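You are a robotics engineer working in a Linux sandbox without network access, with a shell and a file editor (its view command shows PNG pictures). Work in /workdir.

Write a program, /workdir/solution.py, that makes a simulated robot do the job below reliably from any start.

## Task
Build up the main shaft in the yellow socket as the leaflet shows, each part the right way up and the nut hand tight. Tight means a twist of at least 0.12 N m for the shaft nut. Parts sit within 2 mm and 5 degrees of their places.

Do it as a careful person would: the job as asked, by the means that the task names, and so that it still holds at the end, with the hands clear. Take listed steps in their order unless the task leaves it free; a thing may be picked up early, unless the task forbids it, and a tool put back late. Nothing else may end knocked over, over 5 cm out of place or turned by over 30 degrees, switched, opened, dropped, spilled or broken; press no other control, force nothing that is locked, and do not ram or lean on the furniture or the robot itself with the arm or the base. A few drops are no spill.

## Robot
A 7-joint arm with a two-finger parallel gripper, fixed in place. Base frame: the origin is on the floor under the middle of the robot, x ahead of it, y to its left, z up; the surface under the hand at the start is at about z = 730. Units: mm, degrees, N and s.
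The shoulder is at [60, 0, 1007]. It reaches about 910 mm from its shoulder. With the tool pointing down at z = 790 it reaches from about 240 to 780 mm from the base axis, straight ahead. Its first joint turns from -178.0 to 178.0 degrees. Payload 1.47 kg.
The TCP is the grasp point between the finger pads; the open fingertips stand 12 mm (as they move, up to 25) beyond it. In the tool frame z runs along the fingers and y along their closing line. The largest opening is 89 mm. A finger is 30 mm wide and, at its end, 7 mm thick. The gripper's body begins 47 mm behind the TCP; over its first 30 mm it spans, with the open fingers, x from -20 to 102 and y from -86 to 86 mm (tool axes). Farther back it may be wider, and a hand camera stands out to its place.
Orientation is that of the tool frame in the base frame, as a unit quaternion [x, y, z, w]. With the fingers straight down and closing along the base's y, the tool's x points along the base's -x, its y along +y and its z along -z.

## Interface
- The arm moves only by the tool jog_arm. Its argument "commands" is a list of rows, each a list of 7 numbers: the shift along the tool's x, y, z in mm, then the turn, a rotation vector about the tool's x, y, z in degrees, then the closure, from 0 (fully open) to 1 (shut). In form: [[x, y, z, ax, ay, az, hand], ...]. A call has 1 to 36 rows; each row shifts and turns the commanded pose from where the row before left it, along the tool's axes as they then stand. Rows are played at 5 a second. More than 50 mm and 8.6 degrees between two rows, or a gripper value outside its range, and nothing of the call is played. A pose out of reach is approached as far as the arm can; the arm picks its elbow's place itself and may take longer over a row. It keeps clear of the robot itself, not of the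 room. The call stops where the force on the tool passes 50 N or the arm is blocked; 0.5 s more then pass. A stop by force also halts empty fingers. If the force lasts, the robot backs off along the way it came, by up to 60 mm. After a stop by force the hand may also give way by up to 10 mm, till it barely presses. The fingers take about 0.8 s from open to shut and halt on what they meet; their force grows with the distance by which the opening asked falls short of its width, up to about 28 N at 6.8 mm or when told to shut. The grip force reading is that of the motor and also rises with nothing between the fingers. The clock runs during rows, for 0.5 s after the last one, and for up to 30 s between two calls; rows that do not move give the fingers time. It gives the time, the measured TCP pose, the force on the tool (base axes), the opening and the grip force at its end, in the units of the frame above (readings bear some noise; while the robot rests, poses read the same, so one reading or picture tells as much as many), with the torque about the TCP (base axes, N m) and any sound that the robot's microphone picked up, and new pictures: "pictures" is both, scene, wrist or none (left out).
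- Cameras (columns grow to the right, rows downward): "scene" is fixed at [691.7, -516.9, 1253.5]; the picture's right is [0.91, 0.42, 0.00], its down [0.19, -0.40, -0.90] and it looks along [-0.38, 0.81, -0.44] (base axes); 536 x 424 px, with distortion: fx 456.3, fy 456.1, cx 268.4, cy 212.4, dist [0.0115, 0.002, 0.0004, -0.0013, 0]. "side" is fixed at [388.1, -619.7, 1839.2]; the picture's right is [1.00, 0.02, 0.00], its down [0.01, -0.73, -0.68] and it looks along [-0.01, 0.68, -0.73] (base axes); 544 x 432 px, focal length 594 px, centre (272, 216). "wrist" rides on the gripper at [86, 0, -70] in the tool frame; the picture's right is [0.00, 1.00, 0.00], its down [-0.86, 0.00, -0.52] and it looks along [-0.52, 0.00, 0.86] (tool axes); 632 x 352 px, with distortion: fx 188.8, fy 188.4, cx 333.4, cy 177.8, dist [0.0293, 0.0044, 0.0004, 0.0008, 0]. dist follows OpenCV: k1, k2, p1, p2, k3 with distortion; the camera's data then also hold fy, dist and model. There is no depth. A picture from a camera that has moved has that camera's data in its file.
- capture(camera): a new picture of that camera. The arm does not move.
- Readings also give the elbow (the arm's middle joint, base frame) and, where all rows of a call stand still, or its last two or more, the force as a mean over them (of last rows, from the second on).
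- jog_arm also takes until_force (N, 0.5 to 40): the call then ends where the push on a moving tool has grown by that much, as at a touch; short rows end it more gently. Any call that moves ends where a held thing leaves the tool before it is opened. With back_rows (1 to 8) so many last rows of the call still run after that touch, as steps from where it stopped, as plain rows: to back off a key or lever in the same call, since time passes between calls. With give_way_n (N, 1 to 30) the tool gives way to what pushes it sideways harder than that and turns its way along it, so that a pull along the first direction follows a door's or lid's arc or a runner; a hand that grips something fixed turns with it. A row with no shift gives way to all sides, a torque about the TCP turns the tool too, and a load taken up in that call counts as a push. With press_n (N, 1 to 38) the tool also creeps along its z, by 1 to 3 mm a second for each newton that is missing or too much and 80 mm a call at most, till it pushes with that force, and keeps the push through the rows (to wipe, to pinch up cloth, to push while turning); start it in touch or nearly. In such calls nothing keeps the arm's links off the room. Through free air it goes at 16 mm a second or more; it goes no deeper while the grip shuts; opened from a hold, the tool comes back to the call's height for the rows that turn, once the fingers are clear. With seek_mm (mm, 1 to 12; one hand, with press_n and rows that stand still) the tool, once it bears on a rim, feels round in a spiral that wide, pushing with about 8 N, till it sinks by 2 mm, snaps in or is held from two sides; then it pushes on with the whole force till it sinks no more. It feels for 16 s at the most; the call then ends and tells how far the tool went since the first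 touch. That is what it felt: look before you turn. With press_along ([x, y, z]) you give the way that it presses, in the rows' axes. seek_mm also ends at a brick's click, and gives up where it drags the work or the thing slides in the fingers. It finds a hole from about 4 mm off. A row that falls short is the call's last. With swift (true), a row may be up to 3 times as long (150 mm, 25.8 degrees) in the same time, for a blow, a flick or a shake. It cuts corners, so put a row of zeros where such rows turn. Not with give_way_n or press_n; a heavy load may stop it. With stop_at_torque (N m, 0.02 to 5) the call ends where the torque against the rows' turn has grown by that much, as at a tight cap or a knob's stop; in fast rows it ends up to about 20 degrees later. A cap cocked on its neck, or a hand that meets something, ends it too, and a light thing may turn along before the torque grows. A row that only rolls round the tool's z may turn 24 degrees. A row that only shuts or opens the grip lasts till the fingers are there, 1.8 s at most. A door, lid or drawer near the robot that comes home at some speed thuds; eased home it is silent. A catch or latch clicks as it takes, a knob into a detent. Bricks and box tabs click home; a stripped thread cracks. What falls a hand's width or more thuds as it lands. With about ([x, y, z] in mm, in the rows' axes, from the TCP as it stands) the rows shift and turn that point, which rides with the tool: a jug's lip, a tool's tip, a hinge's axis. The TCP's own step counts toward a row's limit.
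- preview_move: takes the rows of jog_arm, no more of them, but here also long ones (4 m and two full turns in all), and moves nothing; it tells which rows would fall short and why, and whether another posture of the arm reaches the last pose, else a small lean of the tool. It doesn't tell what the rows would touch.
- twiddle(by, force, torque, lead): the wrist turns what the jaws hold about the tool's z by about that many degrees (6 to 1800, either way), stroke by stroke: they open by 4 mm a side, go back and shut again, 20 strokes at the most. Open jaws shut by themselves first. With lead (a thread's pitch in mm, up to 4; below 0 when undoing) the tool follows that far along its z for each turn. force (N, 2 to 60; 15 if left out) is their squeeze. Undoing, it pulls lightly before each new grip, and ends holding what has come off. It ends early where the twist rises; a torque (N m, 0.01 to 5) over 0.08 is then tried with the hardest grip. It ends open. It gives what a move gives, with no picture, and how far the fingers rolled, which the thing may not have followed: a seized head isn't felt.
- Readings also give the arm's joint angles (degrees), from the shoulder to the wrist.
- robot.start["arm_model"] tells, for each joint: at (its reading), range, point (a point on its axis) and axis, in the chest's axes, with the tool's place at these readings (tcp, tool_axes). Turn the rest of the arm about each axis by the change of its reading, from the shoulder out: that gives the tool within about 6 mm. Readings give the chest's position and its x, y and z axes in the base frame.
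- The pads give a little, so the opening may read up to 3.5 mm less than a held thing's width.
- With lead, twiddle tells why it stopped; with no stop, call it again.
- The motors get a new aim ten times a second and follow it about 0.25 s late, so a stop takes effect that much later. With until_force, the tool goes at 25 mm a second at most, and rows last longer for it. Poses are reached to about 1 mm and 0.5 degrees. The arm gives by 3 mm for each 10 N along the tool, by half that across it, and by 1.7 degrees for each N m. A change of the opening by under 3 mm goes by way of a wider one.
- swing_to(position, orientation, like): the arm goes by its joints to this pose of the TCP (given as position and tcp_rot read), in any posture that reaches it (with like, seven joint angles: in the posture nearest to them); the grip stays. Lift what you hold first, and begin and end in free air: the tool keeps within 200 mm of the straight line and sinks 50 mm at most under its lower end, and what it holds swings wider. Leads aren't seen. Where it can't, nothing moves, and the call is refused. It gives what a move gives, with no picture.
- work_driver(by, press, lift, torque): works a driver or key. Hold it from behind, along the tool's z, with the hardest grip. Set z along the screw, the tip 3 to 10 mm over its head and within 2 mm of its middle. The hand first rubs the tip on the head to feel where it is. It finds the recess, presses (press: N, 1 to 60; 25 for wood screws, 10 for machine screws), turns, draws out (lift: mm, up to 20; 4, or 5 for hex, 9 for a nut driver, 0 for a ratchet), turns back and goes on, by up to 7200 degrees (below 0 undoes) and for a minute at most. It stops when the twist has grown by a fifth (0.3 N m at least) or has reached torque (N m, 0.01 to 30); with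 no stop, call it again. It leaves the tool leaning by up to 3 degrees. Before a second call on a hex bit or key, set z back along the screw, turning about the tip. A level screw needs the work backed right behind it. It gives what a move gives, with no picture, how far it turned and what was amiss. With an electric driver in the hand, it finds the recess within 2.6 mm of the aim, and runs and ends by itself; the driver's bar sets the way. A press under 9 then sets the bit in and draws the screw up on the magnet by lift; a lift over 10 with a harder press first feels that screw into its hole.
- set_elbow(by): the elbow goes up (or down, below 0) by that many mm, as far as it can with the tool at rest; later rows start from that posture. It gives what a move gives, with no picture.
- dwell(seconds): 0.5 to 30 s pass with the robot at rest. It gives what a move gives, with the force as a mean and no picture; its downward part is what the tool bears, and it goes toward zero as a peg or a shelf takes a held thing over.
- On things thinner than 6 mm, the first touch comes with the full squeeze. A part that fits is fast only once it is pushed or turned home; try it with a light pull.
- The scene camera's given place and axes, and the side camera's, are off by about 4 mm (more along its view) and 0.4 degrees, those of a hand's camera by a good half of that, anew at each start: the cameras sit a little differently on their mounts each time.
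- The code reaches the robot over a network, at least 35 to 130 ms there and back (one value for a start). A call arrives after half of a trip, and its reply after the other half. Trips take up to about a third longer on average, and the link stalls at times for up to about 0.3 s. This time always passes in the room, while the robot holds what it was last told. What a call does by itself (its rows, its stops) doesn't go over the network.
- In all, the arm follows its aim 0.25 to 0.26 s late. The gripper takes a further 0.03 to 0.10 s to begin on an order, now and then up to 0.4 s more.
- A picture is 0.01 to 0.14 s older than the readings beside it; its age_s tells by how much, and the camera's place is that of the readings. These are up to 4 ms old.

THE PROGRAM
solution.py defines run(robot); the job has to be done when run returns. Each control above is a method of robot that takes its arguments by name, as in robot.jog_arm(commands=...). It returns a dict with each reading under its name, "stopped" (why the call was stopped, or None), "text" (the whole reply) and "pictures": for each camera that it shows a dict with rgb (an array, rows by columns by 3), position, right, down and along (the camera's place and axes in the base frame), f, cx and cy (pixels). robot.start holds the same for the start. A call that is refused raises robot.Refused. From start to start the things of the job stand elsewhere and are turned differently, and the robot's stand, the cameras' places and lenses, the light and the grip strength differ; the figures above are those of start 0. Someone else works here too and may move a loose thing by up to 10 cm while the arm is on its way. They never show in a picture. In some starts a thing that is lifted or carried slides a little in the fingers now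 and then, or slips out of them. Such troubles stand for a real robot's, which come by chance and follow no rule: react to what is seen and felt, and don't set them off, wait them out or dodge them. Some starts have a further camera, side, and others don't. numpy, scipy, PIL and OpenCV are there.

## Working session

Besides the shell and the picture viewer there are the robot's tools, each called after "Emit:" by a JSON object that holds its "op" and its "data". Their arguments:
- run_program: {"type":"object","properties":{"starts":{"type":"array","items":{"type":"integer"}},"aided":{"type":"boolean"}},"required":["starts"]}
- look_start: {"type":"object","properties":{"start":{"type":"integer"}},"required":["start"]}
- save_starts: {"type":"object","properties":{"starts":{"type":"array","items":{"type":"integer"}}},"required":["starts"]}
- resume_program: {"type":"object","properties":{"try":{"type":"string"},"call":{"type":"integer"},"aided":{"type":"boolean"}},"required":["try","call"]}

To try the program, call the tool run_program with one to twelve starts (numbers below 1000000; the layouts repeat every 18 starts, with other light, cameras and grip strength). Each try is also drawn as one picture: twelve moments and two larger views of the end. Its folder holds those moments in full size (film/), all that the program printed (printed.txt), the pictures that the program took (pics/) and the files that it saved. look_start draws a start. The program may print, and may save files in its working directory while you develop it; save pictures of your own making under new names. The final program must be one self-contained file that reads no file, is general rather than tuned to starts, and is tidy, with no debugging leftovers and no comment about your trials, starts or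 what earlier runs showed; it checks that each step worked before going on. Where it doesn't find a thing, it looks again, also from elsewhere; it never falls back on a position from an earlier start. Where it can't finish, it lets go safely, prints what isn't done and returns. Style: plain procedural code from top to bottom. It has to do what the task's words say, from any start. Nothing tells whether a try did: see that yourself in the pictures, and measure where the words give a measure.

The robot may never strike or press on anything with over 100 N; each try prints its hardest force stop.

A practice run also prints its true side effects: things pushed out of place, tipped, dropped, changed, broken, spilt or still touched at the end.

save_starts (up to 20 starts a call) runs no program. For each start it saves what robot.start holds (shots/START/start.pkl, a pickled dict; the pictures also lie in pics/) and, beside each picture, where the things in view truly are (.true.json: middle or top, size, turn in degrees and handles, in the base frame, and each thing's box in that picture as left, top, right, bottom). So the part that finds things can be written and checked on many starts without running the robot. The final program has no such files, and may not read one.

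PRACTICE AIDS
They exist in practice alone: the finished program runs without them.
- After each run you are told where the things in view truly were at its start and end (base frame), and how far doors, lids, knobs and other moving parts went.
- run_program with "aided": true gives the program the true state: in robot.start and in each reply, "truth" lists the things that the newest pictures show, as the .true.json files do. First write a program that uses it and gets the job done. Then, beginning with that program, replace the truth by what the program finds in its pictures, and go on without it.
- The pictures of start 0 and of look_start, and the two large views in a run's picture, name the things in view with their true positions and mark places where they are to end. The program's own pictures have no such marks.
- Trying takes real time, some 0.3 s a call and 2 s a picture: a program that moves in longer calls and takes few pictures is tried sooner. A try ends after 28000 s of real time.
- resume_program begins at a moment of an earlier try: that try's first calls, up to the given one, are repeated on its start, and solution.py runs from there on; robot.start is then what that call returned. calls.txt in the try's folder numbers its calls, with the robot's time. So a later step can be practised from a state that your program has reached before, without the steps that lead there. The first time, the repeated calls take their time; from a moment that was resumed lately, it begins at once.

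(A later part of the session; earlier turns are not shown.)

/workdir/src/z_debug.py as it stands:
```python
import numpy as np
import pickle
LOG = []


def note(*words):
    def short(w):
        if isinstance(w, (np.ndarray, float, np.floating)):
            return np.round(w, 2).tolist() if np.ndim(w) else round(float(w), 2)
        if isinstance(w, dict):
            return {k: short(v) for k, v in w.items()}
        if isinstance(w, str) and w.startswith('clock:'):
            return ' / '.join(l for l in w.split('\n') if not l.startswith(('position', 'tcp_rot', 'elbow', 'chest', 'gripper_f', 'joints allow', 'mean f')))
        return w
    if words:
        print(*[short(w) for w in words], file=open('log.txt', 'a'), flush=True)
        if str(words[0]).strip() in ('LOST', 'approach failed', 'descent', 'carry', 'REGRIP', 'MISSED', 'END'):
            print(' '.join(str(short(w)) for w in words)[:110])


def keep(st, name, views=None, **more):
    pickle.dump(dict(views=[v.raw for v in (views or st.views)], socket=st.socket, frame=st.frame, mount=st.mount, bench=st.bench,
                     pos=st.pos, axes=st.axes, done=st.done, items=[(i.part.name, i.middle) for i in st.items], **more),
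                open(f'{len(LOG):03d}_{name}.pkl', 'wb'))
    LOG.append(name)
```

```bash
cd /workdir && grep -v "preview\|joints" runs/028_start24/log.txt | grep -v "  plan" | sed 's/np.float64//g' | cut -c1-330 | sed -n '3,75p'
```

```text
  grip ring, teeth down 48.6 err [-1.56, -0.13, 0.28] F [-1.5, 2.0, -0.5]
  set down [-339.44, -121.53, 17.56] -159.92 0.0 level 0.0 drop 0.0
    anyway [(1.02), (1.02)] [((1.1), 1, 6), ((1.1), 1, 6), ((1.09), 1, 6), ((1.09), 1, 6)]
    anyway [(1.01), (1.02)] [((1.1), 1, 6), ((1.1), 1, 6), ((1.09), 1, 6), ((1.09), 1, 6)]
  examine ring, teeth down 4 [-342.37, -117.01, 3.5] tilt 180.0 1.02
  look ring, teeth down [1.15, -0.65] 1.05 at [-341.72, -115.87, 3.5]
  grip ring, teeth down 48.3 err [1.28, 0.05, -0.91] F [1.0, 0.3, 0.4]
  set down [-339.93, -96.97, 32.19] 179.93 35.5 level 125.0 drop 0.0
  tip over [-2.4, 0.96, -6.6] clock: 202.5 / wrist_force: [-4.3, 0.1, 8.4] / moment: [0.04, 0.14, 0.01] / finger_gap: 48.3 / joint angles: [12.0, 37.5, 22.9, 106.3, 5.9, 69.0, 30.6]
    anyway [(0.88), (1.08)] [((1.14), 176, 5), ((1.13), 179, 6), ((1.01), 4, 8), ((1.02), 4, 7)]
    anyway [(0.89), (1.08)] [((1.14), 176, 6), ((1.13), 179, 6), ((1.01), 4, 8), ((1.02), 4, 8)]
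  examine ring, teeth down 4 [-336.86, -96.74, 3.5] tilt 180.0 1.08
  look ring, teeth down [1.35, 0.5] 1.19 at [-337.35, -95.39, 3.5]
  descent [-0.05, 3.71, 1.07] clock: 272.0 / wrist_force: [-0.2, 0.6, -0.3] / moment: [0.02, 0.0, 0.05] / finger_gap: 60.5 / joint angles: [-2.0, 37.2, 24.3, 118.5, 36.2, 63.2, -145.8]
  look ring, teeth down [-0.15, -0.3] 1.31 at [-337.05, -95.54, 3.5]
  grip ring, teeth down 48.9 err [0.82, 0.16, -1.16] F [0.1, 0.3, 0.9]
  set down [-339.95, -96.92, 33.77] 179.98 35.5 level 135.0 drop 0.0
  tip over [1.4, 0.46, -5.0] clock: 310.8 / wrist_force: [0.3, 0.9, 3.8] / moment: [0.0, 0.15, -0.02] / finger_gap: 48.4 / joint angles: [-0.8, 42.5, 37.8, 105.5, -4.8, 69.4, 38.7]
    anyway [(1.02), (1.03)] [((1.12), 1, 6), ((1.1), 1, 6), ((1.11), 1, 6), ((1.1), 1, 6)]
    anyway [(1.02), (1.03)] [((1.12), 1, 6), ((1.1), 1, 6), ((1.11), 1, 6), ((1.1), 1, 6)]
  examine ring, teeth down 4 [-339.62, -89.13, 3.5] tilt 180.0 1.03
  look ring, teeth down [0.8, -1.0] 1.21 at [-338.62, -88.33, 3.5]
  grip ring, teeth down 48.5 err [1.2, 1.28, 0.36] F [0.1, -1.1, 3.2]
  set down [-339.98, -98.41, 32.23] -179.96 35.5 level 135.0 drop 0.0
  tip over [1.1, 0.16, -7.6] clock: 408.3 / wrist_force: [0.9, -0.3, 3.4] / moment: [0.03, 0.13, 0.0] / finger_gap: 48.5 / joint angles: [6.9, 38.9, 28.7, 106.3, 2.0, 68.7, 33.4]
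    anyway [(0.88), (1.06)] [((1.12), 179, 6), ((1.01), 4, 8), ((1.0), 5, 8), ((1.12), 178, 5)]
    anyway [(0.88), (1.06)] [((1.12), 179, 6), ((1.01), 4, 8), ((1.0), 5, 8), ((1.12), 178, 5)]
  examine ring, teeth down 4 [-341.91, -94.44, 3.5] tilt 180.0 1.06
  look taper bearing [-0.35, 1.35] 0.91 at [348.15, -136.2, 7.5]
  grip taper bearing 41.7 err [0.85, 0.16, -0.53] F [0.1, -0.4, 0.4]
  set down [280.58, -119.51, 25.54] 130.03 0.0 level 0.0 drop 0.0
    anyway [(0.88), (0.52)] [((0.94), 5, 9), ((0.96), 5, 9), ((0.96), 5, 10), ((0.94), 5, 10)]
    anyway [(0.88), (0.52)] [((0.94), 5, 9), ((0.96), 5, 9), ((0.96), 5, 10), ((0.94), 5, 10)]
  examine taper bearing 4 [281.91, -117.75, 7.5] tilt 0.0 0.88
  look taper bearing [-0.15, -1.5] 1.12 at [283.4, -117.9, 7.5]
  grip taper bearing 41.2 err [0.74, 0.2, -0.44] F [0.8, 0.3, 0.5]
  set down [269.66, -102.03, 30.1] -149.99 35.5 level 125.0 drop 0.0
  tip over [-0.72, -1.75, -0.3] clock: 581.3 / wrist_force: [-2.8, -0.7, 6.6] / moment: [-0.1, 0.23, -0.01] / finger_gap: 41.2 / joint angles: [105.6, -40.9, -131.0, 115.1, -61.2, 77.9, -19.9]
    anyway [(0.22), (0.31)] [((0.6), 92, 24), ((0.48), 120, 16), ((0.47), 86, 23), ((0.61), 92, 24)]
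    anyway [(0.21), (0.31)] [((0.6), 92, 24), ((0.47), 120, 16), ((0.47), 86, 23), ((0.61), 92, 24)]
  examine taper bearing 4 [273.88, -100.6, 24.0] tilt 92.0 0.61
  look taper bearing [-0.85, -1.85] 0.59 at [275.73, -101.46, 24.0]
  grip taper bearing 41.6 err [-1.46, -0.11, -0.25] F [0.5, 0.8, 1.3]
  set down [276.12, -113.0, 24.47] -150.92 35.5 level 43.0 drop 0.0
    anyway [(0.49), (0.92)] [((0.95), 168, 10), ((0.94), 179, 9), ((0.95), 168, 10), ((0.95), 178, 9)]
    anyway [(0.49), (0.92)] [((0.95), 168, 10), ((0.94), 179, 9), ((0.95), 177, 9), ((0.95), 178, 9)]
  examine taper bearing 4 [281.82, -123.86, 7.5] tilt 180.0 0.92
  look taper bearing [-1.65, -2.35] 1.23 at [284.16, -125.51, 7.5]
  grip taper bearing 41.8 err [1.7, -0.36, -1.51] F [-0.4, -0.3, 0.1]
  set down [268.93, -100.74, 27.28] -150.0 35.5 level 125.0 drop 0.0
  tip over [0.12, -0.71, -0.1] clock: 757.8 / wrist_force: [-0.6, -1.2, 4.9] / moment: [-0.06, 0.09, -0.02] / finger_gap: 41.8 / joint angles: [104.4, -41.6, -129.6, 115.4, -62.0, 78.3, -19.4]
    anyway [(0.21), (0.27)] [((0.53), 90, 24), ((0.44), 120, 19), ((0.39), 56, 22), ((0.46), 124, 18)]
    anyway [(0.21), (0.28)] [((0.52), 90, 24), ((0.44), 120, 19), ((0.38), 60, 22), ((0.46), 124, 18)]
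  examine taper bearing 4 [269.27, -104.53, 24.0] tilt 90.0 0.52
  look large dog gear [-0.15, -1.35] 0.87 at [-76.45, -75.85, 12.0]
  grip large dog gear 56.3 err [4.19, 0.14, 0.74] F [0.4, 1.0, -0.3]
  set down [-39.27, -135.94, 22.21] 169.94 0.0 level 0.0 drop 0.0
    anyway [(0.76), (0.59)] [((0.81), 4, 15), ((0.81), 1, 14), ((0.81), 6, 15), ((0.81), 1, 14)]
    anyway [(0.77), (0.59)] [((0.81), 1, 14), ((0.81), 1, 14), ((0.81), 6, 15), ((0.81), 1, 14)]
  examine large dog gear 4 [-37.67, -137.03, 12.0] tilt 0.0 0.77
  look large dog gear [-1.15, 3.0] 0.95 at [-40.67, -138.18, 12.0]
  grip large dog gear 56.4 err [0.75, -1.34, 2.93] F [-0.3, -0.1, -1.0]
  set down [-27.5, -137.82, 33.04] 99.99 35.5 level 125.0 drop 0.0
  tip over [0.13, -0.15, -0.5] clock: 941.1 / wrist_force: [0.0, 2.6, 5.1] / moment: [0.15, 0.0, 0.04] / finger_gap: 56.4 / joint angles: [111.0, -9.1, -141.0, 150.6, 28.4, 49.8, 26.9]
    anyway [(0.26), (0.26)] [((0.36), 146, 19), ((0.36), 61, 31), ((0.45), 90, 32), ((0.38), 136, 19)]
    anyway [(0.25), (0.26)] [((0.36), 146, 19), ((0.45), 90, 31), ((0.35), 62, 30), ((0.38), 136, 19)]
  examine large dog gear 4 [-15.13, -129.26, 31.0] tilt 90.0 0.45
  look ring, teeth up [-2.0, -0.5] 1.15 at [-294.5, 72.68, 15.5]
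  grip ring, teeth up 48.5 err [-0.56, -1.34, -0.72] F [-0.6, 0.6, -0.3]
  set down [-40.0, -140.63, 18.5] 180.0 0.0 level 0.0 drop 0.0
  approach failed [17.11, -1.2, 33.96] clock: 1026.2 / wrist_force: [0.3, 0.1, 0.4] / moment: [0.02, 0.01, 0.01] / finger_gap: 48.5 / joint angles: [9.1, -21.9, -13.1, 168.9, -13.0, 30.9, 8.2] / stops so far: 1, the hardest at 52 N / stopped in row 9: the force on the tool passed its limit at 52 N (the readings are from after th
  set down [-39.69, -140.55, 18.5] -150.27 0.0 level 0.0 drop 0.0
  approach failed [18.83, -4.89, 33.76] clock: 1033.3 / wrist_force: [-0.1, -0.5, 3.7] / moment: [-0.07, 0.01, 0.0] / finger_gap: 48.5 / joint angles: [15.4, -22.7, -21.9, 168.9, -20.0, 30.6, -17.5] / stops so far: 2, the hardest at 57 N / stopped in row 10: the force on the tool passed its limit at 57 N (the readings are from a
```

```bash
cd /workdir; ls; wc -l src/*; cat build.py; cat src/a_base.py
```

```text
build.py
dev
pics
runs
shots
solution.py
src
src_v1
src_v2
start0
      0 src/__pycache__
    411 src/a_base.py
    198 src/b_see.py
    151 src/c_survey.py
    171 src/d_job.py
    368 src/e_run.py
     25 src/z_debug.py
   1324 total
import re,sys,ast
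final='final' in sys.argv
import glob
src=''
for f in sorted(glob.glob('/workdir/src/[a-z]_*.py')):
    if final and 'z_debug' in f: continue
    t=open(f).read()
    t=re.sub(r'^from [a-z]_\w+ import \*\n','',t,flags=re.M)
    src+=t.rstrip('\n')+'\n\n\n'
src=src.rstrip('\n')+'\n'
if final:
    tree=ast.parse(src); drop=set()
    for n in ast.walk(tree):
        if isinstance(n,ast.FunctionDef) and n.name in('note','keep'): drop|=set(range(n.lineno,n.end_lineno+1))
        if isinstance(n,ast.Expr) and isinstance(n.value,ast.Call) and getattr(n.value.func,'id','') in('note','keep'): drop|=set(range(n.lineno,n.end_lineno+1))
    src=''.join(l for k,l in enumerate(src.splitlines(True),1) if k not in drop)
    src=re.sub(r'\n{4,}','\n\n\n',src)
for a in sys.argv[1:]:
    if a.endswith('.py'): src+='\n\n'+open(a).read()
ast.parse(src)
open('/workdir/solution.py','w').write(src)
print(len(src.splitlines()),'lines')
"""Build up the main shaft in the yellow socket, in the order of the leaflet."""
from types import SimpleNamespace

import cv2
import numpy as np
from scipy import ndimage
from scipy.optimize import least_squares, linear_sum_assignment
from scipy.spatial.transform import Rotation
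from z_debug import *

# Lengths are in mm and angles in degrees. Heights count from the bench top.
BENCH_GUESS = 730.0
SHAFT_TOP = 184.0
SHAFT_RADIUS = 10.0
THREAD_START = 177.5            # where the nut's underside comes to rest before it is turned
PITCH = 1.5
HAND_TIGHT = 0.25               # N m
PLATE = (55.0, 50.0)            # half length and half depth of the yellow plate
PLATE_TOP = 8.0
RACK_TOP = 5.0
SCREWS = np.array([[44.0, 39.0], [44.0, -39.0], [-44.0, 39.0], [-44.0, -39.0]])
SCREW_HEIGHT = 9.0
OVER_SHAFT = SHAFT_TOP + 45.0   # a TCP height at which hand and part clear the shaft
OVER_ALL = 310.0                # and one at which they clear the leaflet too
HIGH_REACH = 660.0              # from the shoulder, with the hand at those heights
LEAFLET = (420.0, 300.0)
LEAFLET_LEAN = 30.0
FULL_GAP = 88.8
LOOK_BACK = 85.0                # from how far before the grip a part is looked at
WRIST = (76.0, 247.0)           # from the wrist's centre to the TCP, across and along the tool
ARM = (298.0, 351.0)            # from the shoulder to the elbow, and on to the wrist's centre
PALM = 47.0
CAMERA = np.array([86.0, 0.0, -70.0])
FREE_ROWS = 198                 # the fingers never reach above this row of a wrist picture
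WRIST_RANGE = 160.0
PAST_SHAFT = (42, 35)           # leans at which the shaft passes beside the palm
UP = np.array([0.0, 0.0, 1.0])


class GiveUp(Exception):
    """The job cannot be finished."""


# ---------------------------------------------------------------- moving the arm

def turn(axis, angle):
    return Rotation.from_euler(axis, angle, degrees=True).as_matrix()


def wrap(angle):
    return (angle + 180.0) % 360.0 - 180.0


def angle_between(axes, other):
    return np.degrees(np.arccos(np.clip(((axes * other).sum() - 1.0) / 2.0, -1.0, 1.0)))


def hand_axes(heading, lean=0.0):
    """Fingers down, the camera looking along `heading`; `lean` points the fingers that way."""
    return turn('z', heading) @ turn('y', 180.0 - lean)


def heading_of(axes):
    return np.degrees(np.arctan2(-axes[0, 1], axes[1, 1]))


def lean_of(axes):
    return np.degrees(np.arctan2(-axes[2, 0], -axes[2, 2]))


def bearing(st, point):
    return np.degrees(np.arctan2(point[1] - st.shoulder[1], point[0] - st.shoulder[0]))


def fingertip(gap):
    """How far the fingertips stand beyond the TCP: the fingers swing on 55 mm links."""
    return np.sqrt(55.0 ** 2 - (gap / 2 - 9.0) ** 2) - 30.0


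def at_height(st, point, height):
    return np.array([point[0], point[1], st.bench + height])


def take_readings(st, reply, restart=False):
    """Keep the readings, and keep our copy of the commanded pose in step with them."""
    st.reply = reply
    st.pos = np.array(reply['position'], float)
    st.axes = Rotation.from_quat(reply['tcp_rot']).as_matrix()
    st.gap = reply['finger_gap']
    if abs(lean_of(st.axes)) < 5.0:
        st.wrist_zero = reply['joint angles'][6] - bearing(st, st.pos) + heading_of(st.axes)
    if restart:
        st.aim, st.aim_axes = st.pos.copy(), st.axes
        return
    twist = Rotation.from_matrix(st.axes @ st.aim_axes.T).as_rotvec()
    astray = np.linalg.norm(st.pos - st.aim) > 8.0 or np.linalg.norm(twist) > 0.06
    share = 1.0 if astray or reply['stopped'] else 0.2
    st.aim = st.aim + share * (st.pos - st.aim)
    st.aim_axes = Rotation.from_rotvec(share * twist).as_matrix() @ st.aim_axes


def play(st, rows, end=None, **options):
    """Play rows; True if they all ran. `end` is the pose that they lead to."""
    for first in range(0, len(rows), 36):
        last = first + 36 >= len(rows)
        chosen = options if last else {k: v for k, v in options.items() if k != 'pictures'}
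        reply = st.robot.jog_arm(commands=rows[first:first + 36], **chosen)
        if reply['stopped']:
            break
    if end is not None:
        st.aim, st.aim_axes = end
    take_readings(st, reply)
    return not reply['stopped']


def rows_through(st, poses, step, twist_step):
    """Rows that lead through (position, axes) poses in straight lines."""
    pos, axes, rows = st.aim, st.aim_axes, []
    for goal, goal_axes in poses:
        twist = Rotation.from_matrix(axes.T @ goal_axes).as_rotvec(degrees=True)
        count = int(np.ceil(max(np.linalg.norm(goal - pos) / step, np.linalg.norm(twist) / twist_step) - 1e-6))
        for _ in range(count):
            rows.append([*(axes.T @ (goal - pos) / count).tolist(), *(twist / count).tolist(), st.closure])
            axes = axes @ Rotation.from_rotvec(twist / count, degrees=True).as_matrix()
        pos = goal
    return rows or [[0.0] * 6 + [st.closure]]


def move(st, poses, step=45.0, rest=0, **options):
    """Go through the poses; True if the hand got to the last."""
    rows = rows_through(st, poses, step, 8.4) + [[0.0] * 6 + [st.closure]] * rest
    pos, axes = poses[-1]
    return (play(st, rows, (pos, axes), **options) and np.linalg.norm(st.pos - pos) < 8.0
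            and angle_between(st.axes, axes) < 4.0)


def within_reach(st, poses):
    reply = st.robot.preview_move(commands=rows_through(st, poses, 1000.0, 90.0))
    note('  preview', reply['text'])
    return 'would fall short' not in reply


def feel_way(st, goal):
    """Go gently to `goal` or to whatever is in the way; gives how far short of it the hand stops."""
    short, gap = np.inf, st.gap
    while not move(st, [(goal, st.aim_axes)], step=4.0, rest=1, until_force=4.0) and abs(st.gap - gap) < 6.0:
        before, short = short, np.linalg.norm(st.pos - goal)
        if short < 2.0 or short > before - 1.0:
            break
    return np.linalg.norm(st.pos - goal)


def shift(st, by, **options):
    return move(st, [(st.aim + by, st.aim_axes)], **options)


def set_gap(st, gap):
    """Choose the opening for the rows to come."""
    st.closure = float(np.clip(1.0 - gap / FULL_GAP, 0.0, 1.0))


def work_fingers(st, gap, **options):
    set_gap(st, gap)
    return play(st, [[0.0] * 6 + [st.closure]] * 2, **options)


def raise_elbow(st):
    """The elbow wanders sideways as the hand goes about; bring it back up."""
    if abs(st.reply['joint angles'][2]) > 25.0:
        take_readings(st, st.robot.set_elbow(by=300.0))


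def wrist_angle(st, point, heading):
    """The angle that the last joint will have with the hand upright over `point` at this heading."""
    return wrap(st.wrist_zero + bearing(st, point) - heading)


def way_to(st, point, heading, start=None):
    """Upright poses that lead straight to `point`, rolling the way round that the last joint allows."""
    start = st.aim if start is None else start
    start_heading = heading_of(st.aim_axes)
    carried = wrap(bearing(st, point) - bearing(st, start))
    roll = wrist_angle(st, start, start_heading) + carried - wrist_angle(st, point, heading)
    shares = np.linspace(0.0, 1.0, int(abs(roll) // 60) + 2)
    return [(start + s * (point - start), hand_axes(start_heading + s * roll)) for s in shares]


def in_high_reach(st, point):
    out = (point - st.shoulder) * [1, 1, 0]
    return point - out * max(0.0, 1.0 - HIGH_REACH / np.linalg.norm(out))


def way_out(st, pos, axes):
    """From a pose among the things on the bench: back along the tool's z, then up to travel."""
    rise = max(st.bench + OVER_SHAFT + max(abs(lean_of(axes)) - 30.0, 0.0) - pos[2], 0.0)
    back = pos - min(rise / -axes[2, 2], 120.0) * axes[:, 2]
    return [(back, axes), (np.array([back[0], back[1], pos[2] + rise]), axes)]


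def travel(st, point, axes):
    """Poses that take the hand up, upright across in front of the leaflet, and down to this pose."""
    def in_front(p):
        return in_high_reach(st, p - st.frame[:, 1] * max((p - st.socket) @ st.frame[:, 1] - 100.0, 0.0))

    out, into = way_out(st, st.aim, st.aim_axes), way_out(st, point, axes)[::-1]
    start, end = in_front(out[-1][0]), in_front(into[0][0])
    across = way_to(st, end, heading_of(axes), start)
    return out + [(start, st.aim_axes)] + across + [(end, axes)] + into + [(point, axes)]


def approach(st, pos, axes, gap=None, **options):
    """Back out, open to `gap` and travel to a pose; True if the hand got there."""
    out = way_out(st, st.aim, st.aim_axes)
    if out[-1][0][2] > st.aim[2] + 15.0:
        move(st, out)
    if gap:
        set_gap(st, gap)
    raise_elbow(st)
    there = move(st, travel(st, pos, axes))
    if there:                                    # a long way ends a few millimetres off
        st.aim = (st.aim + 2.0 * st.pos) / 3.0
        there = move(st, [(pos, axes)], rest=1, **options)
    note('    joints', st.reply['joint angles'], 'err', st.pos - pos, 'froll', globals().get('forearm_roll', lambda *a: 0)(st, pos, axes), 'bearing', round(bearing(st, st.pos)), 'heading', round(heading_of(axes)), 'lean', round(lean_of(axes)), 'zero', round(wrap(st.wrist_zero)))
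    note(*(() if there else ('  approach failed', st.pos - pos, st.reply['text'])))
    return there


# ---------------------------------------------------------------- pictures

def calibrated(picture, mount=np.zeros(6)):
    """A picture with its camera's pose, corrected by the error of its mount."""
    left, _, right = np.linalg.svd([picture['right'], picture['down'], picture['along']])
    axes = left @ right
    return SimpleNamespace(
        raw=picture, rgb=np.asarray(picture['rgb'], np.float32),
        pos=np.asarray(picture['position']) + mount[:3] @ axes,
        axes=Rotation.from_rotvec(mount[3:], degrees=True).as_matrix().T @ axes,
        focal=np.array([picture['f'], picture.get('fy', picture['f'])]),
        centre=np.array([picture['cx'], picture['cy']]),
        dist=np.asarray(picture.get('dist', np.zeros(5))))


def wrist_view(st, fresh=False):
    """The wrist picture of the last reply, or a new one."""
    pictures = {} if fresh else st.reply.get('pictures', {})
    if 'wrist' not in pictures:
        pictures = st.robot.capture(camera='wrist')['pictures']
    return calibrated(pictures['wrist'], st.mount)


def project(view, points):
    seen = (points - view.pos) @ view.axes.T
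    depth = np.maximum(seen[..., 2], 1e-3)
    x, y = np.clip(seen[..., 0] / depth, -4, 4), np.clip(seen[..., 1] / depth, -4, 4)
    k1, k2, p1, p2, k3 = view.dist
    r2 = x * x + y * y
    radial = 1 + r2 * (k1 + r2 * (k2 + r2 * k3))
    bent = np.stack([x * radial + 2 * p1 * x * y + p2 * (r2 + 2 * x * x),
                     y * radial + 2 * p2 * x * y + p1 * (r2 + 2 * y * y)], -1)
    return bent * view.focal + view.centre


def sample(view, image, points, rows=None):
    """The image's values at a 2-D array of points in space, and which of them are in view."""
    pixels = project(view, points).astype(np.float32)
    u, v = pixels[..., 0], pixels[..., 1]
    seen = (u >= 0) & (u <= image.shape[1] - 1) & (v >= 0) & (v <= (rows or image.shape[0] - 1))
    return cv2.remap(image, u, v, cv2.INTER_LINEAR, borderMode=cv2.BORDER_REPLICATE), seen


def level_grid(centre, half, cell, axes=np.eye(3)):
    """A level grid of points round `centre`; columns run along the first axis."""
    a, b = np.meshgrid(np.arange(-half[0], half[0] + 1e-6, cell), np.arange(-half[1], half[1] + 1e-6, cell))
    return centre + a[..., None] * axes[:, 0] + b[..., None] * axes[:, 1]


def tint(rgb):
    """Log ratios of blue to red and of blue to green, which shadows hardly change."""
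    logs = np.log(rgb + 8.0)
    return logs[..., 2:] - logs[..., :2]


def disc(radius):
    return cv2.getStructuringElement(cv2.MORPH_ELLIPSE, (2 * radius + 1, 2 * radius + 1))


# ---------------------------------------------------------------- the socket and the camera's mount

def find_plate(view, centre, half, cell, angles):
    """The best match for a yellow plate on a blue mat: (score, centre, direction of its long side)."""
    def mean_over(image, grow):
        size = tuple(int((side + grow) / cell) * 2 + 1 for side in PLATE)
        return cv2.blur(image, size), size[0] * size[1]

    colour = cv2.GaussianBlur(tint(view.rgb), (0, 0), 0.7)
    yellow = (colour[..., 1] < -0.28) & (colour[..., 0] < colour[..., 1] + 0.15) & (colour[..., 0] > colour[..., 1] - 0.55)
    blue = (colour > 0.02).all(-1)
    marks = np.dstack([yellow, blue]).astype(np.float32)
    best = (-1.0, centre, 0.0)
    for angle in angles:
        grid = level_grid(centre, (half, half), cell, turn('z', angle))
        values, seen = sample(view, marks, grid)
        (inside, _), (near, near_area), (wide, wide_area) = (mean_over(values * seen[..., None], g) for g in (0, 4, 20))
        around = (wide * wide_area - near * near_area) / (wide_area - near_area)
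        score = (inside[..., 0] - around[..., 0]) * np.minimum(around[..., 1] * 2.0, 1.0)
        peak = np.unravel_index(score.argmax(), score.shape)
        if score[peak] > best[0]:
            best = (score[peak], grid[peak], angle)
    return best


def spot_socket(st):
    """Roughly find the socket: in the first pictures, else from higher up with the wrist camera."""
    centre = at_height(st, (350.0, 0.0), PLATE_TOP)
    pictures = list(st.robot.start['pictures'].values())
    for direction in (None, 45.0, 0.0, -45.0, 85.0):
        if direction is not None:
            point = at_height(st, st.shoulder + turn('z', direction)[:, 0] * 340.0, 400.0)
            move(st, way_to(st, point, direction - 180.0), rest=1, pictures='both')
            pictures = list(st.reply['pictures'].values())
        found = [find_plate(calibrated(p), centre, 700, 4.0, range(0, 90, 15)) for p in pictures]
        score, place, _ = max(found, key=lambda f: f[0])
        if score > 0.35:
            return place
    raise GiveUp('the yellow socket was not found')


def find_screws(view, centre, angle):
    """The pixels of those of the plate's screws that show with yellow all round them."""
    found = {}
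    for k, screw in enumerate(SCREWS):
        spot = centre + turn('z', angle) @ [*screw, 0.0]
        for reach in (9.0, 7.5, 6.5, 6.5):
            grid = level_grid(spot, (9, 9), 0.25)
            rgb, seen = sample(view, view.rgb, grid)
            yellow = rgb[..., :2].mean(-1) - rgb[..., 2]
            away = np.linalg.norm(grid - spot, axis=-1)
            plain = max(np.percentile(yellow, 70), 1.0)
            weight = np.clip(0.8 - yellow / plain, 0.0, 0.6) * (away < reach) * (yellow > -0.25 * plain) + 1e-9
            spot = (grid * weight[..., None]).sum((0, 1)) / weight.sum()
        rim = yellow[(away > 6.3) & (away < 7.3)]
        if seen.all() and rim.min() > 0.5 * plain and yellow[away < 2.5].mean() < 0.5 * plain:
            found[k] = project(view, spot)
    return found


def fit_mount(st, sightings, centre, angle, height_known):
    """Fit the camera's mount and the plate's pose to the screws seen; gives the misfit in pixels."""
    def misfit(x):
        screws = x[6:9] + np.c_[SCREWS, np.zeros(4)] @ turn('z', x[9]).T
        out = [x[:3] * 0.03, x[3:6] * 0.1, [(x[8] - centre[2]) * (10.0 if height_known else 0.001)]]
        for picture, pixels in sightings:
            view = calibrated(picture, x[:6])
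            out += [project(view, screws[k]) - pixel for k, pixel in pixels.items()]
        return np.concatenate(out)

    fit = least_squares(misfit, np.r_[st.mount, centre, angle], loss='soft_l1', f_scale=0.3)
    st.mount = fit.x[:6]
    return fit.x[6:9], fit.x[9], np.median(abs(fit.fun[7:]))


def measure_socket(st, rough):
    """See the plate from all sides and touch the shaft's tip: this gives the socket's place,
    the bench's height and the error of the wrist camera's mount."""
    set_gap(st, FULL_GAP)
    back = bearing(st, rough) - 180.0
    nearest = np.clip(wrist_angle(st, rough, heading_of(st.aim_axes)), -140.0, 140.0)
    side = 1.0 if nearest > 0 else -1.0
    high = at_height(st, st.aim, max(OVER_ALL, st.aim[2] - st.bench))
    move(st, way_to(st, at_height(st, rough, OVER_ALL), back - nearest, high))
    take_readings(st, st.robot.set_elbow(by=300.0))
    centre, angle, sightings = at_height(st, rough, SCREW_HEIGHT), None, []
    for roll, height, aside in ((140, OVER_ALL, 0), (140, OVER_SHAFT, 0), (50, OVER_SHAFT, 0), (0, OVER_SHAFT, 70),
                                (-50, OVER_SHAFT, 0), (-140, OVER_SHAFT, 0), (-140, OVER_SHAFT, -60)):
        heading = back - side * roll
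        point = at_height(st, centre - aside * hand_axes(heading)[:, 0], height)
        move(st, way_to(st, point, heading), rest=1, pictures='wrist')
        view = wrist_view(st)
        angles = angle + np.arange(-3.0, 4.0, 1.5) if sightings else np.arange(0.0, 180.0, 3.0)
        _, seen_at, seen_angle = find_plate(view, centre, 140, 1.0, angles)
        pixels = max(find_screws(view, seen_at, seen_angle), find_screws(view, centre, seen_angle), key=len)
        if len(pixels) >= 2:
            sightings.append((view.raw, pixels))
            centre, angle, _ = fit_mount(st, sightings, seen_at, seen_angle, False)
            st.bench = centre[2] - SCREW_HEIGHT
    if len(sightings) < 4:
        raise GiveUp('the socket could not be measured')

    set_gap(st, 0.0)
    move(st, [(at_height(st, centre, SHAFT_TOP + fingertip(0.0) + 24.0), st.aim_axes)], rest=4)
    if shift(st, -44.0 * UP, step=2.0, until_force=3.0):
        raise GiveUp('no shaft was felt in the socket')
    st.bench = st.pos[2] - fingertip(0.0) - SHAFT_TOP
    shift(st, 22.0 * UP)
    centre, angle, misfit = fit_mount(st, sightings, at_height(st, centre, SCREW_HEIGHT), angle, True)
    if misfit > 0.5:
        raise GiveUp('the wrist camera could not be calibrated')
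    st.socket = at_height(st, centre, 0.0)
    st.frame = turn('z', angle)                  # x to the right along the bench, y away from the robot
    if st.frame[:, 1] @ (st.socket - st.shoulder) < 0:
        st.frame = turn('z', angle + 180.0)


def begin(robot):
    """What the program knows. `done` counts the parts in place; `doubts` and `blocked` list the
    sightings and the hand poses that came to nothing."""
    st = SimpleNamespace(robot=robot, bench=BENCH_GUESS, mount=np.zeros(6), closure=0.0, wrist_zero=180.0,
                         leaflet=None, items=[], held=None, done=0, doubts=[], blocked=[],
                         shoulder=np.array(robot.start['arm_model']['point'][0]) + robot.start['chest position'])
    take_readings(st, robot.start, restart=True)
    return stwc: src/__pycache__: Is a directory
```

```bash
cd /workdir; cat src/b_see.py
```

```text
from a_base import *
# ---------------------------------------------------------------- the parts

def make_part(name, bore, profile, grip, brass=False, post=0.0):
    """`profile` lists (radius, height) up the outside, the right way up; `grip` is the width
    between the pads; `post` is how high the part stands on its rack, if it has one."""
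    radii, heights = np.array(profile, float).T
    return SimpleNamespace(name=name, bore=bore, radii=radii, heights=heights, grip=grip, brass=brass,
                           post=post, radius=radii.max(), height=heights[-1], sided=radii[0] != radii[-1])


BRONZE = make_part('bronze washer', 10.4, [(19, 0), (19, 3)], 37.6, brass=True, post=14.5)
NEEDLES = make_part('needle bearing', 10.2, [(13.3, 0), (13.3, 24)], 26.7)
LARGE_DOG = make_part('large dog gear', 13.7, [(28.5, 0), (28.5, 13), (24, 13.1), (24, 17.5), (17, 17.6), (16.7, 24)], 56.6)
RING_DOWN = make_part('ring, teeth down', 17.0, [(24.5, 0), (24.5, 3), (21, 3.1), (21, 7)], 48.5, brass=True, post=12.0)
HUB = make_part('hub', 10.0, [(21.3, 0), (21.3, 14.5)], 43.9)
SLEEVE = make_part('sleeve', 22.3, [(28.5, 0), (28.5, 20)], 56.6)
RING_UP = make_part('ring, teeth up', 17.0, [(21, 0), (21, 3.9), (24.5, 4), (24.5, 7)], 48.5, brass=True, post=12.0)
SMALL_DOG = make_part('small dog gear', 13.7, [(16.7, 0), (17, 6.4), (24, 6.5), (24, 11), (25.5, 11.1), (25.5, 24)], 50.3)
COLLAR = make_part('collar', 10.2, [(15.7, 0), (15.7, 9)], 31.9)
LARGE_GEAR = make_part('large gear', 10.2, [(23.2, 0), (23.2, 12)], 45.5)
SMALL_GEAR = make_part('small gear', 10.2, [(18.3, 0), (18.3, 12)], 35.6)
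TAPER = make_part('taper bearing', 8.7, [(21, 0), (21, 2), (16.9, 12), (12.3, 12.1), (12.3, 15)], 41.5)
WASHER = make_part('steel washer', 7.4, [(14, 0), (14, 4)], 27.9, post=14.0)
NUT = make_part('nut', 7.1, [(12.6, 0), (12.6, 12.5)], 24.2, brass=True)
ORDER = [BRONZE, NEEDLES, LARGE_DOG, RING_DOWN, HUB, SLEEVE, RING_UP, NEEDLES, SMALL_DOG,
         COLLAR, LARGE_GEAR, SMALL_GEAR, TAPER, WASHER, NUT]
SEATS = [50.5, 53.5, 53.5, 69.5, 77.0, 74.0, 91.5, 91.5, 91.5, 115.0, 124.0, 136.0, 148.0, 163.0, 168.0]
POST_PLAY = 1.8


def make_item(part, middle, axes, score, on='bench'):
    """A part as seen somewhere: on the bench, on a post or on the shaft."""
    return SimpleNamespace(part=part, middle=middle, axes=axes, score=score, on=on, flats=None)


def underside(part, axes):
    """How far the part reaches below its middle when it is turned like this."""
    return (part.radii * np.hypot(axes[0, 2], axes[1, 2]) - (part.heights - part.height / 2) * axes[2, 2]).max()


def tilt_of(axes):
    return np.degrees(np.arccos(np.clip(axes[2, 2], -1.0, 1.0)))


# ---------------------------------------------------------------- matching a part to pictures

def add_cues(st, view):
    """Give a view its maps of edge direction, of what is not mat and of what is brass."""
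    smooth = cv2.GaussianBlur(view.rgb, (0, 0), 0.6)
    logs = np.log(smooth + 15.0)
    gx, gy = cv2.Sobel(logs, -1, 1, 0, scale=0.125), cv2.Sobel(logs, -1, 0, 1, scale=0.125)
    xx, xy, yy = (gx * gx).mean(-1), (gx * gy).mean(-1), (gy * gy).mean(-1)
    strength = np.sqrt(xx + yy) + 1e-6
    scale = 1.0 / (strength * (strength + 0.06))
    colour = np.dstack([tint(smooth) @ np.float32([0.6, 0.8]), logs.mean(-1)])
    values, seen = sample(view, colour, level_grid(st.socket - 40.0 * st.frame[:, 1], (400, 150), 4.0, st.frame))
    values = values[seen]
    bluest = values[values[:, 0] > np.percentile(values[:, 0], 40)]
    mat = np.median(bluest, axis=0)
    warmth = mat[0] - colour[..., 0]
    darkness = np.clip(mat[1] - colour[..., 1] - 0.3, 0.0, 0.5)
    view.cues = np.dstack([(xx - yy) * scale, 2 * xy * scale,
                           np.clip((warmth + 0.3 * darkness - 0.15) / 0.17, 0, 1),
                           np.clip((warmth - 0.55) / 0.2, 0, 1)]).astype(np.float32)
    view.socket = st.socket
    return view


def behind_part(part, points, eye, grow, along):
    """Which points' lines of sight pass through the part; all in the part's own axes."""
    rays = (eye - points) / np.linalg.norm(eye - points, axis=-1, keepdims=True)
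    probes = points[:, None] + rays[:, None] * along[:, None]
    radius, height = np.hypot(probes[..., 0], probes[..., 1]), probes[..., 2] + part.height / 2
    return ((abs(probes[..., 2]) < part.height / 2 + grow) & (radius > part.bore - grow)
            & (radius < np.interp(height, part.heights, part.radii) + grow)).any(1)


def behind_shaft(view, points):
    """Which points the shaft hides from a view."""
    start, line = points - view.socket, view.pos - points
    share = np.clip(-(start * line)[:, :2].sum(1) / (line * line)[:, :2].sum(1), 0.0, 1.0)
    nearest = start + share[:, None] * line
    return (share > 0) & (np.hypot(nearest[:, 0], nearest[:, 1]) < SHAFT_RADIUS + 1.0) & (nearest[:, 2] < SHAFT_TOP)


def outline(part, eye):
    """What a camera at `eye` sees of a part round its own middle: points on its edges, the
    pieces of edge that they stand for, points within it and points just beside it."""
    angles = np.arange(32) * np.pi / 16
    radial = np.c_[np.cos(angles), np.sin(angles), np.zeros(32)]
    levels = part.heights - part.height / 2
    corners = list(zip(part.radii, levels))
    rims = corners + [(part.bore, levels[0]), (part.bore, levels[-1])]
    if part.post:
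        rims.append((part.bore - POST_PLAY, min(levels[-1], 0.5)))
    edges = [r * radial + z * UP for r, z in rims]
    pieces = [r * np.pi / 16 * np.cross(UP, radial) for r, _ in rims]
    aside = np.cross(UP, eye) / max(np.hypot(eye[0], eye[1]), 1e-6)
    steps = np.arange(1.0, part.height, 2.0)
    for side in (aside, -aside):
        edges.append(np.outer(np.interp(steps, part.heights, part.radii), side) + np.outer(steps + levels[0], UP))
        pieces.append(np.tile(2.0 * UP, (len(steps), 1)))
    edges, pieces = np.concatenate(edges), np.concatenate(pieces)
    shown = ~behind_part(part, edges, eye, -0.3, np.arange(1.0, 50.0, 1.5))
    r, z = corners[-1 if eye[2] > 0 else 0]
    within = np.concatenate([(r - 1.5) * radial[::2] + z * UP, (part.bore + 1.5) * radial[::2] + z * UP,
                             (part.radius - 1.5) * radial[::2] + levels[part.radii.argmax()] * UP])
    beside = np.concatenate([(r + 4.0) * radial[::2] + z * UP for r, z in corners])
    beside = beside[~behind_part(part, beside, eye, 1.5, np.arange(-45.0, 45.0, 3.0))]
    return edges[shown], pieces[shown], within, beside


def matcher(part, middle, axes, views):
    """A function that rates, from 0 to about 1, how well the part matches the views at given places."""
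    models = []
    for view in views:
        edges, pieces, within, beside = (p @ axes.T for p in outline(part, (view.pos - middle) @ axes))
        shown = ~behind_shaft(view, middle + edges)
        edges, pieces = edges[shown], pieces[shown]
        dx, dy = (project(view, middle + edges + pieces / 2) - project(view, middle + edges - pieces / 2)).T
        length = np.hypot(dx, dy) + 1e-9
        across = np.c_[dy * dy - dx * dx, -2 * dx * dy] / (length * length.sum())[:, None]
        models.append((view, np.concatenate([edges, within, beside]), across, len(edges), len(within)))

    def rate(places):
        total = 0.0
        for view, points, across, edge_count, within_count in models:
            cues, _ = sample(view, view.cues, np.atleast_2d(places)[:, None] + points)
            stuff = cues[:, edge_count:, 3 if part.brass else 2]
            total += 1.4 * (cues[:, :edge_count, :2] * across).sum((1, 2))
            total += 0.3 * (stuff[:, :within_count].mean(1) - stuff[:, within_count:].mean(1))
        return total / len(models)
    return rate


def best_views(st, views, point, count=3):
    """The steepest views that show a point clear of the fingers, the shaft and the leaflet."""
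    rated = []
    for view in views:
        u, v = project(view, point + 26.0 * np.r_[np.eye(3)[:2], -np.eye(3)[:2]]).T
        line = np.linspace(point, view.pos, 40)
        by_shaft = (np.linalg.norm((line - st.socket)[:, :2], axis=1) < 26.0) & (line[:, 2] < st.bench + SHAFT_TOP)
        by_leaflet = (abs((line - st.leaflet.middle) @ st.leaflet.slope) < (*np.array(LEAFLET) / 2 + 15.0, 8.0)).all(1)
        blocked = (by_shaft | by_leaflet).any()
        if u.min() > 0 and u.max() < view.rgb.shape[1] and v.min() > 0 and v.max() < FREE_ROWS + 8:
            rated.append((np.hypot(*(view.pos - point)[:2]) / (view.pos - point)[2] + blocked, view))
    rated.sort(key=lambda entry: entry[0])
    return [view for slant, view in rated[:count] if slant < max(0.9, rated[0][0] + 0.01)]


def fit_part(part, middle, axes, views, reach):
    """The best place for the part, level with `middle` and within `reach` of it."""
    rate = matcher(part, middle, axes, views)
    for half, cell in ((reach, 1.5), (1.0, 0.5), (0.3, 0.15)):
        places = level_grid(middle, (half, half), cell).reshape(-1, 3)
        scores = rate(places)
        middle = places[scores.argmax()]
    return make_item(part, middle, axes, scores.max())


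def best_of(fits):
    return max(fits, key=lambda fit: fit.score)


def refine(fit, views):
    """Improve a fit by shifting and tilting it freely."""
    steps = np.stack(np.meshgrid(*[np.arange(-2.0, 3.0)] * 3), -1).reshape(-1, 3)
    for angle in (8.0, 8.0, 4.0, 4.0, 2.0):
        places, start = fit.middle + steps * angle / 8.0, fit.axes
        for axes in [start] + [start @ turn(axis, way * angle) for axis in 'xy' for way in (1, -1)]:
            scores = matcher(fit.part, fit.middle, axes, views)(places)
            if scores.max() > fit.score:
                fit.middle, fit.axes, fit.score = places[scores.argmax()], axes, scores.max()
    return fit


def nut_flats(view, item):
    """The headings at which the pads meet two flats of an upright nut."""
    top = item.middle + item.part.height / 2 * UP
    grid = level_grid(top, (16, 16), 0.5)
    logs = np.log(sample(view, view.rgb, grid)[0] + 15.0)
    slope = cv2.Sobel(logs, -1, 1, 0) + 1j * cv2.Sobel(logs, -1, 0, 1)
    band = abs(np.linalg.norm(grid - top, axis=-1) - 12.5) < 2.0
    normal = np.degrees(np.angle((slope[band] ** 6 / (abs(slope[band]) ** 5 + 1e-9)).sum())) / 6.0
    return normal + 90.0 + np.arange(0.0, 360.0, 60.0)


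def map_bench(st, views, height):
    """A map in 2 mm cells of what is not mat, each cell from the view most nearly above it."""
    grid = level_grid(st.socket + st.frame @ [20.0, 60.0, height], (480, 320), 2.0, st.frame)
    stuff, nearest = np.ones(grid.shape[:2], np.float32), np.full(grid.shape[:2], np.inf)
    for view in views:
        cues, seen = sample(view, view.cues, grid, FREE_ROWS)
        away = np.linalg.norm((grid - view.pos)[..., :2], axis=-1)
        better = seen & (away < nearest)
        stuff[better], nearest[better] = cues[better][:, 2], away[better]
    return grid, (stuff > 0.5).astype(np.uint8)
```

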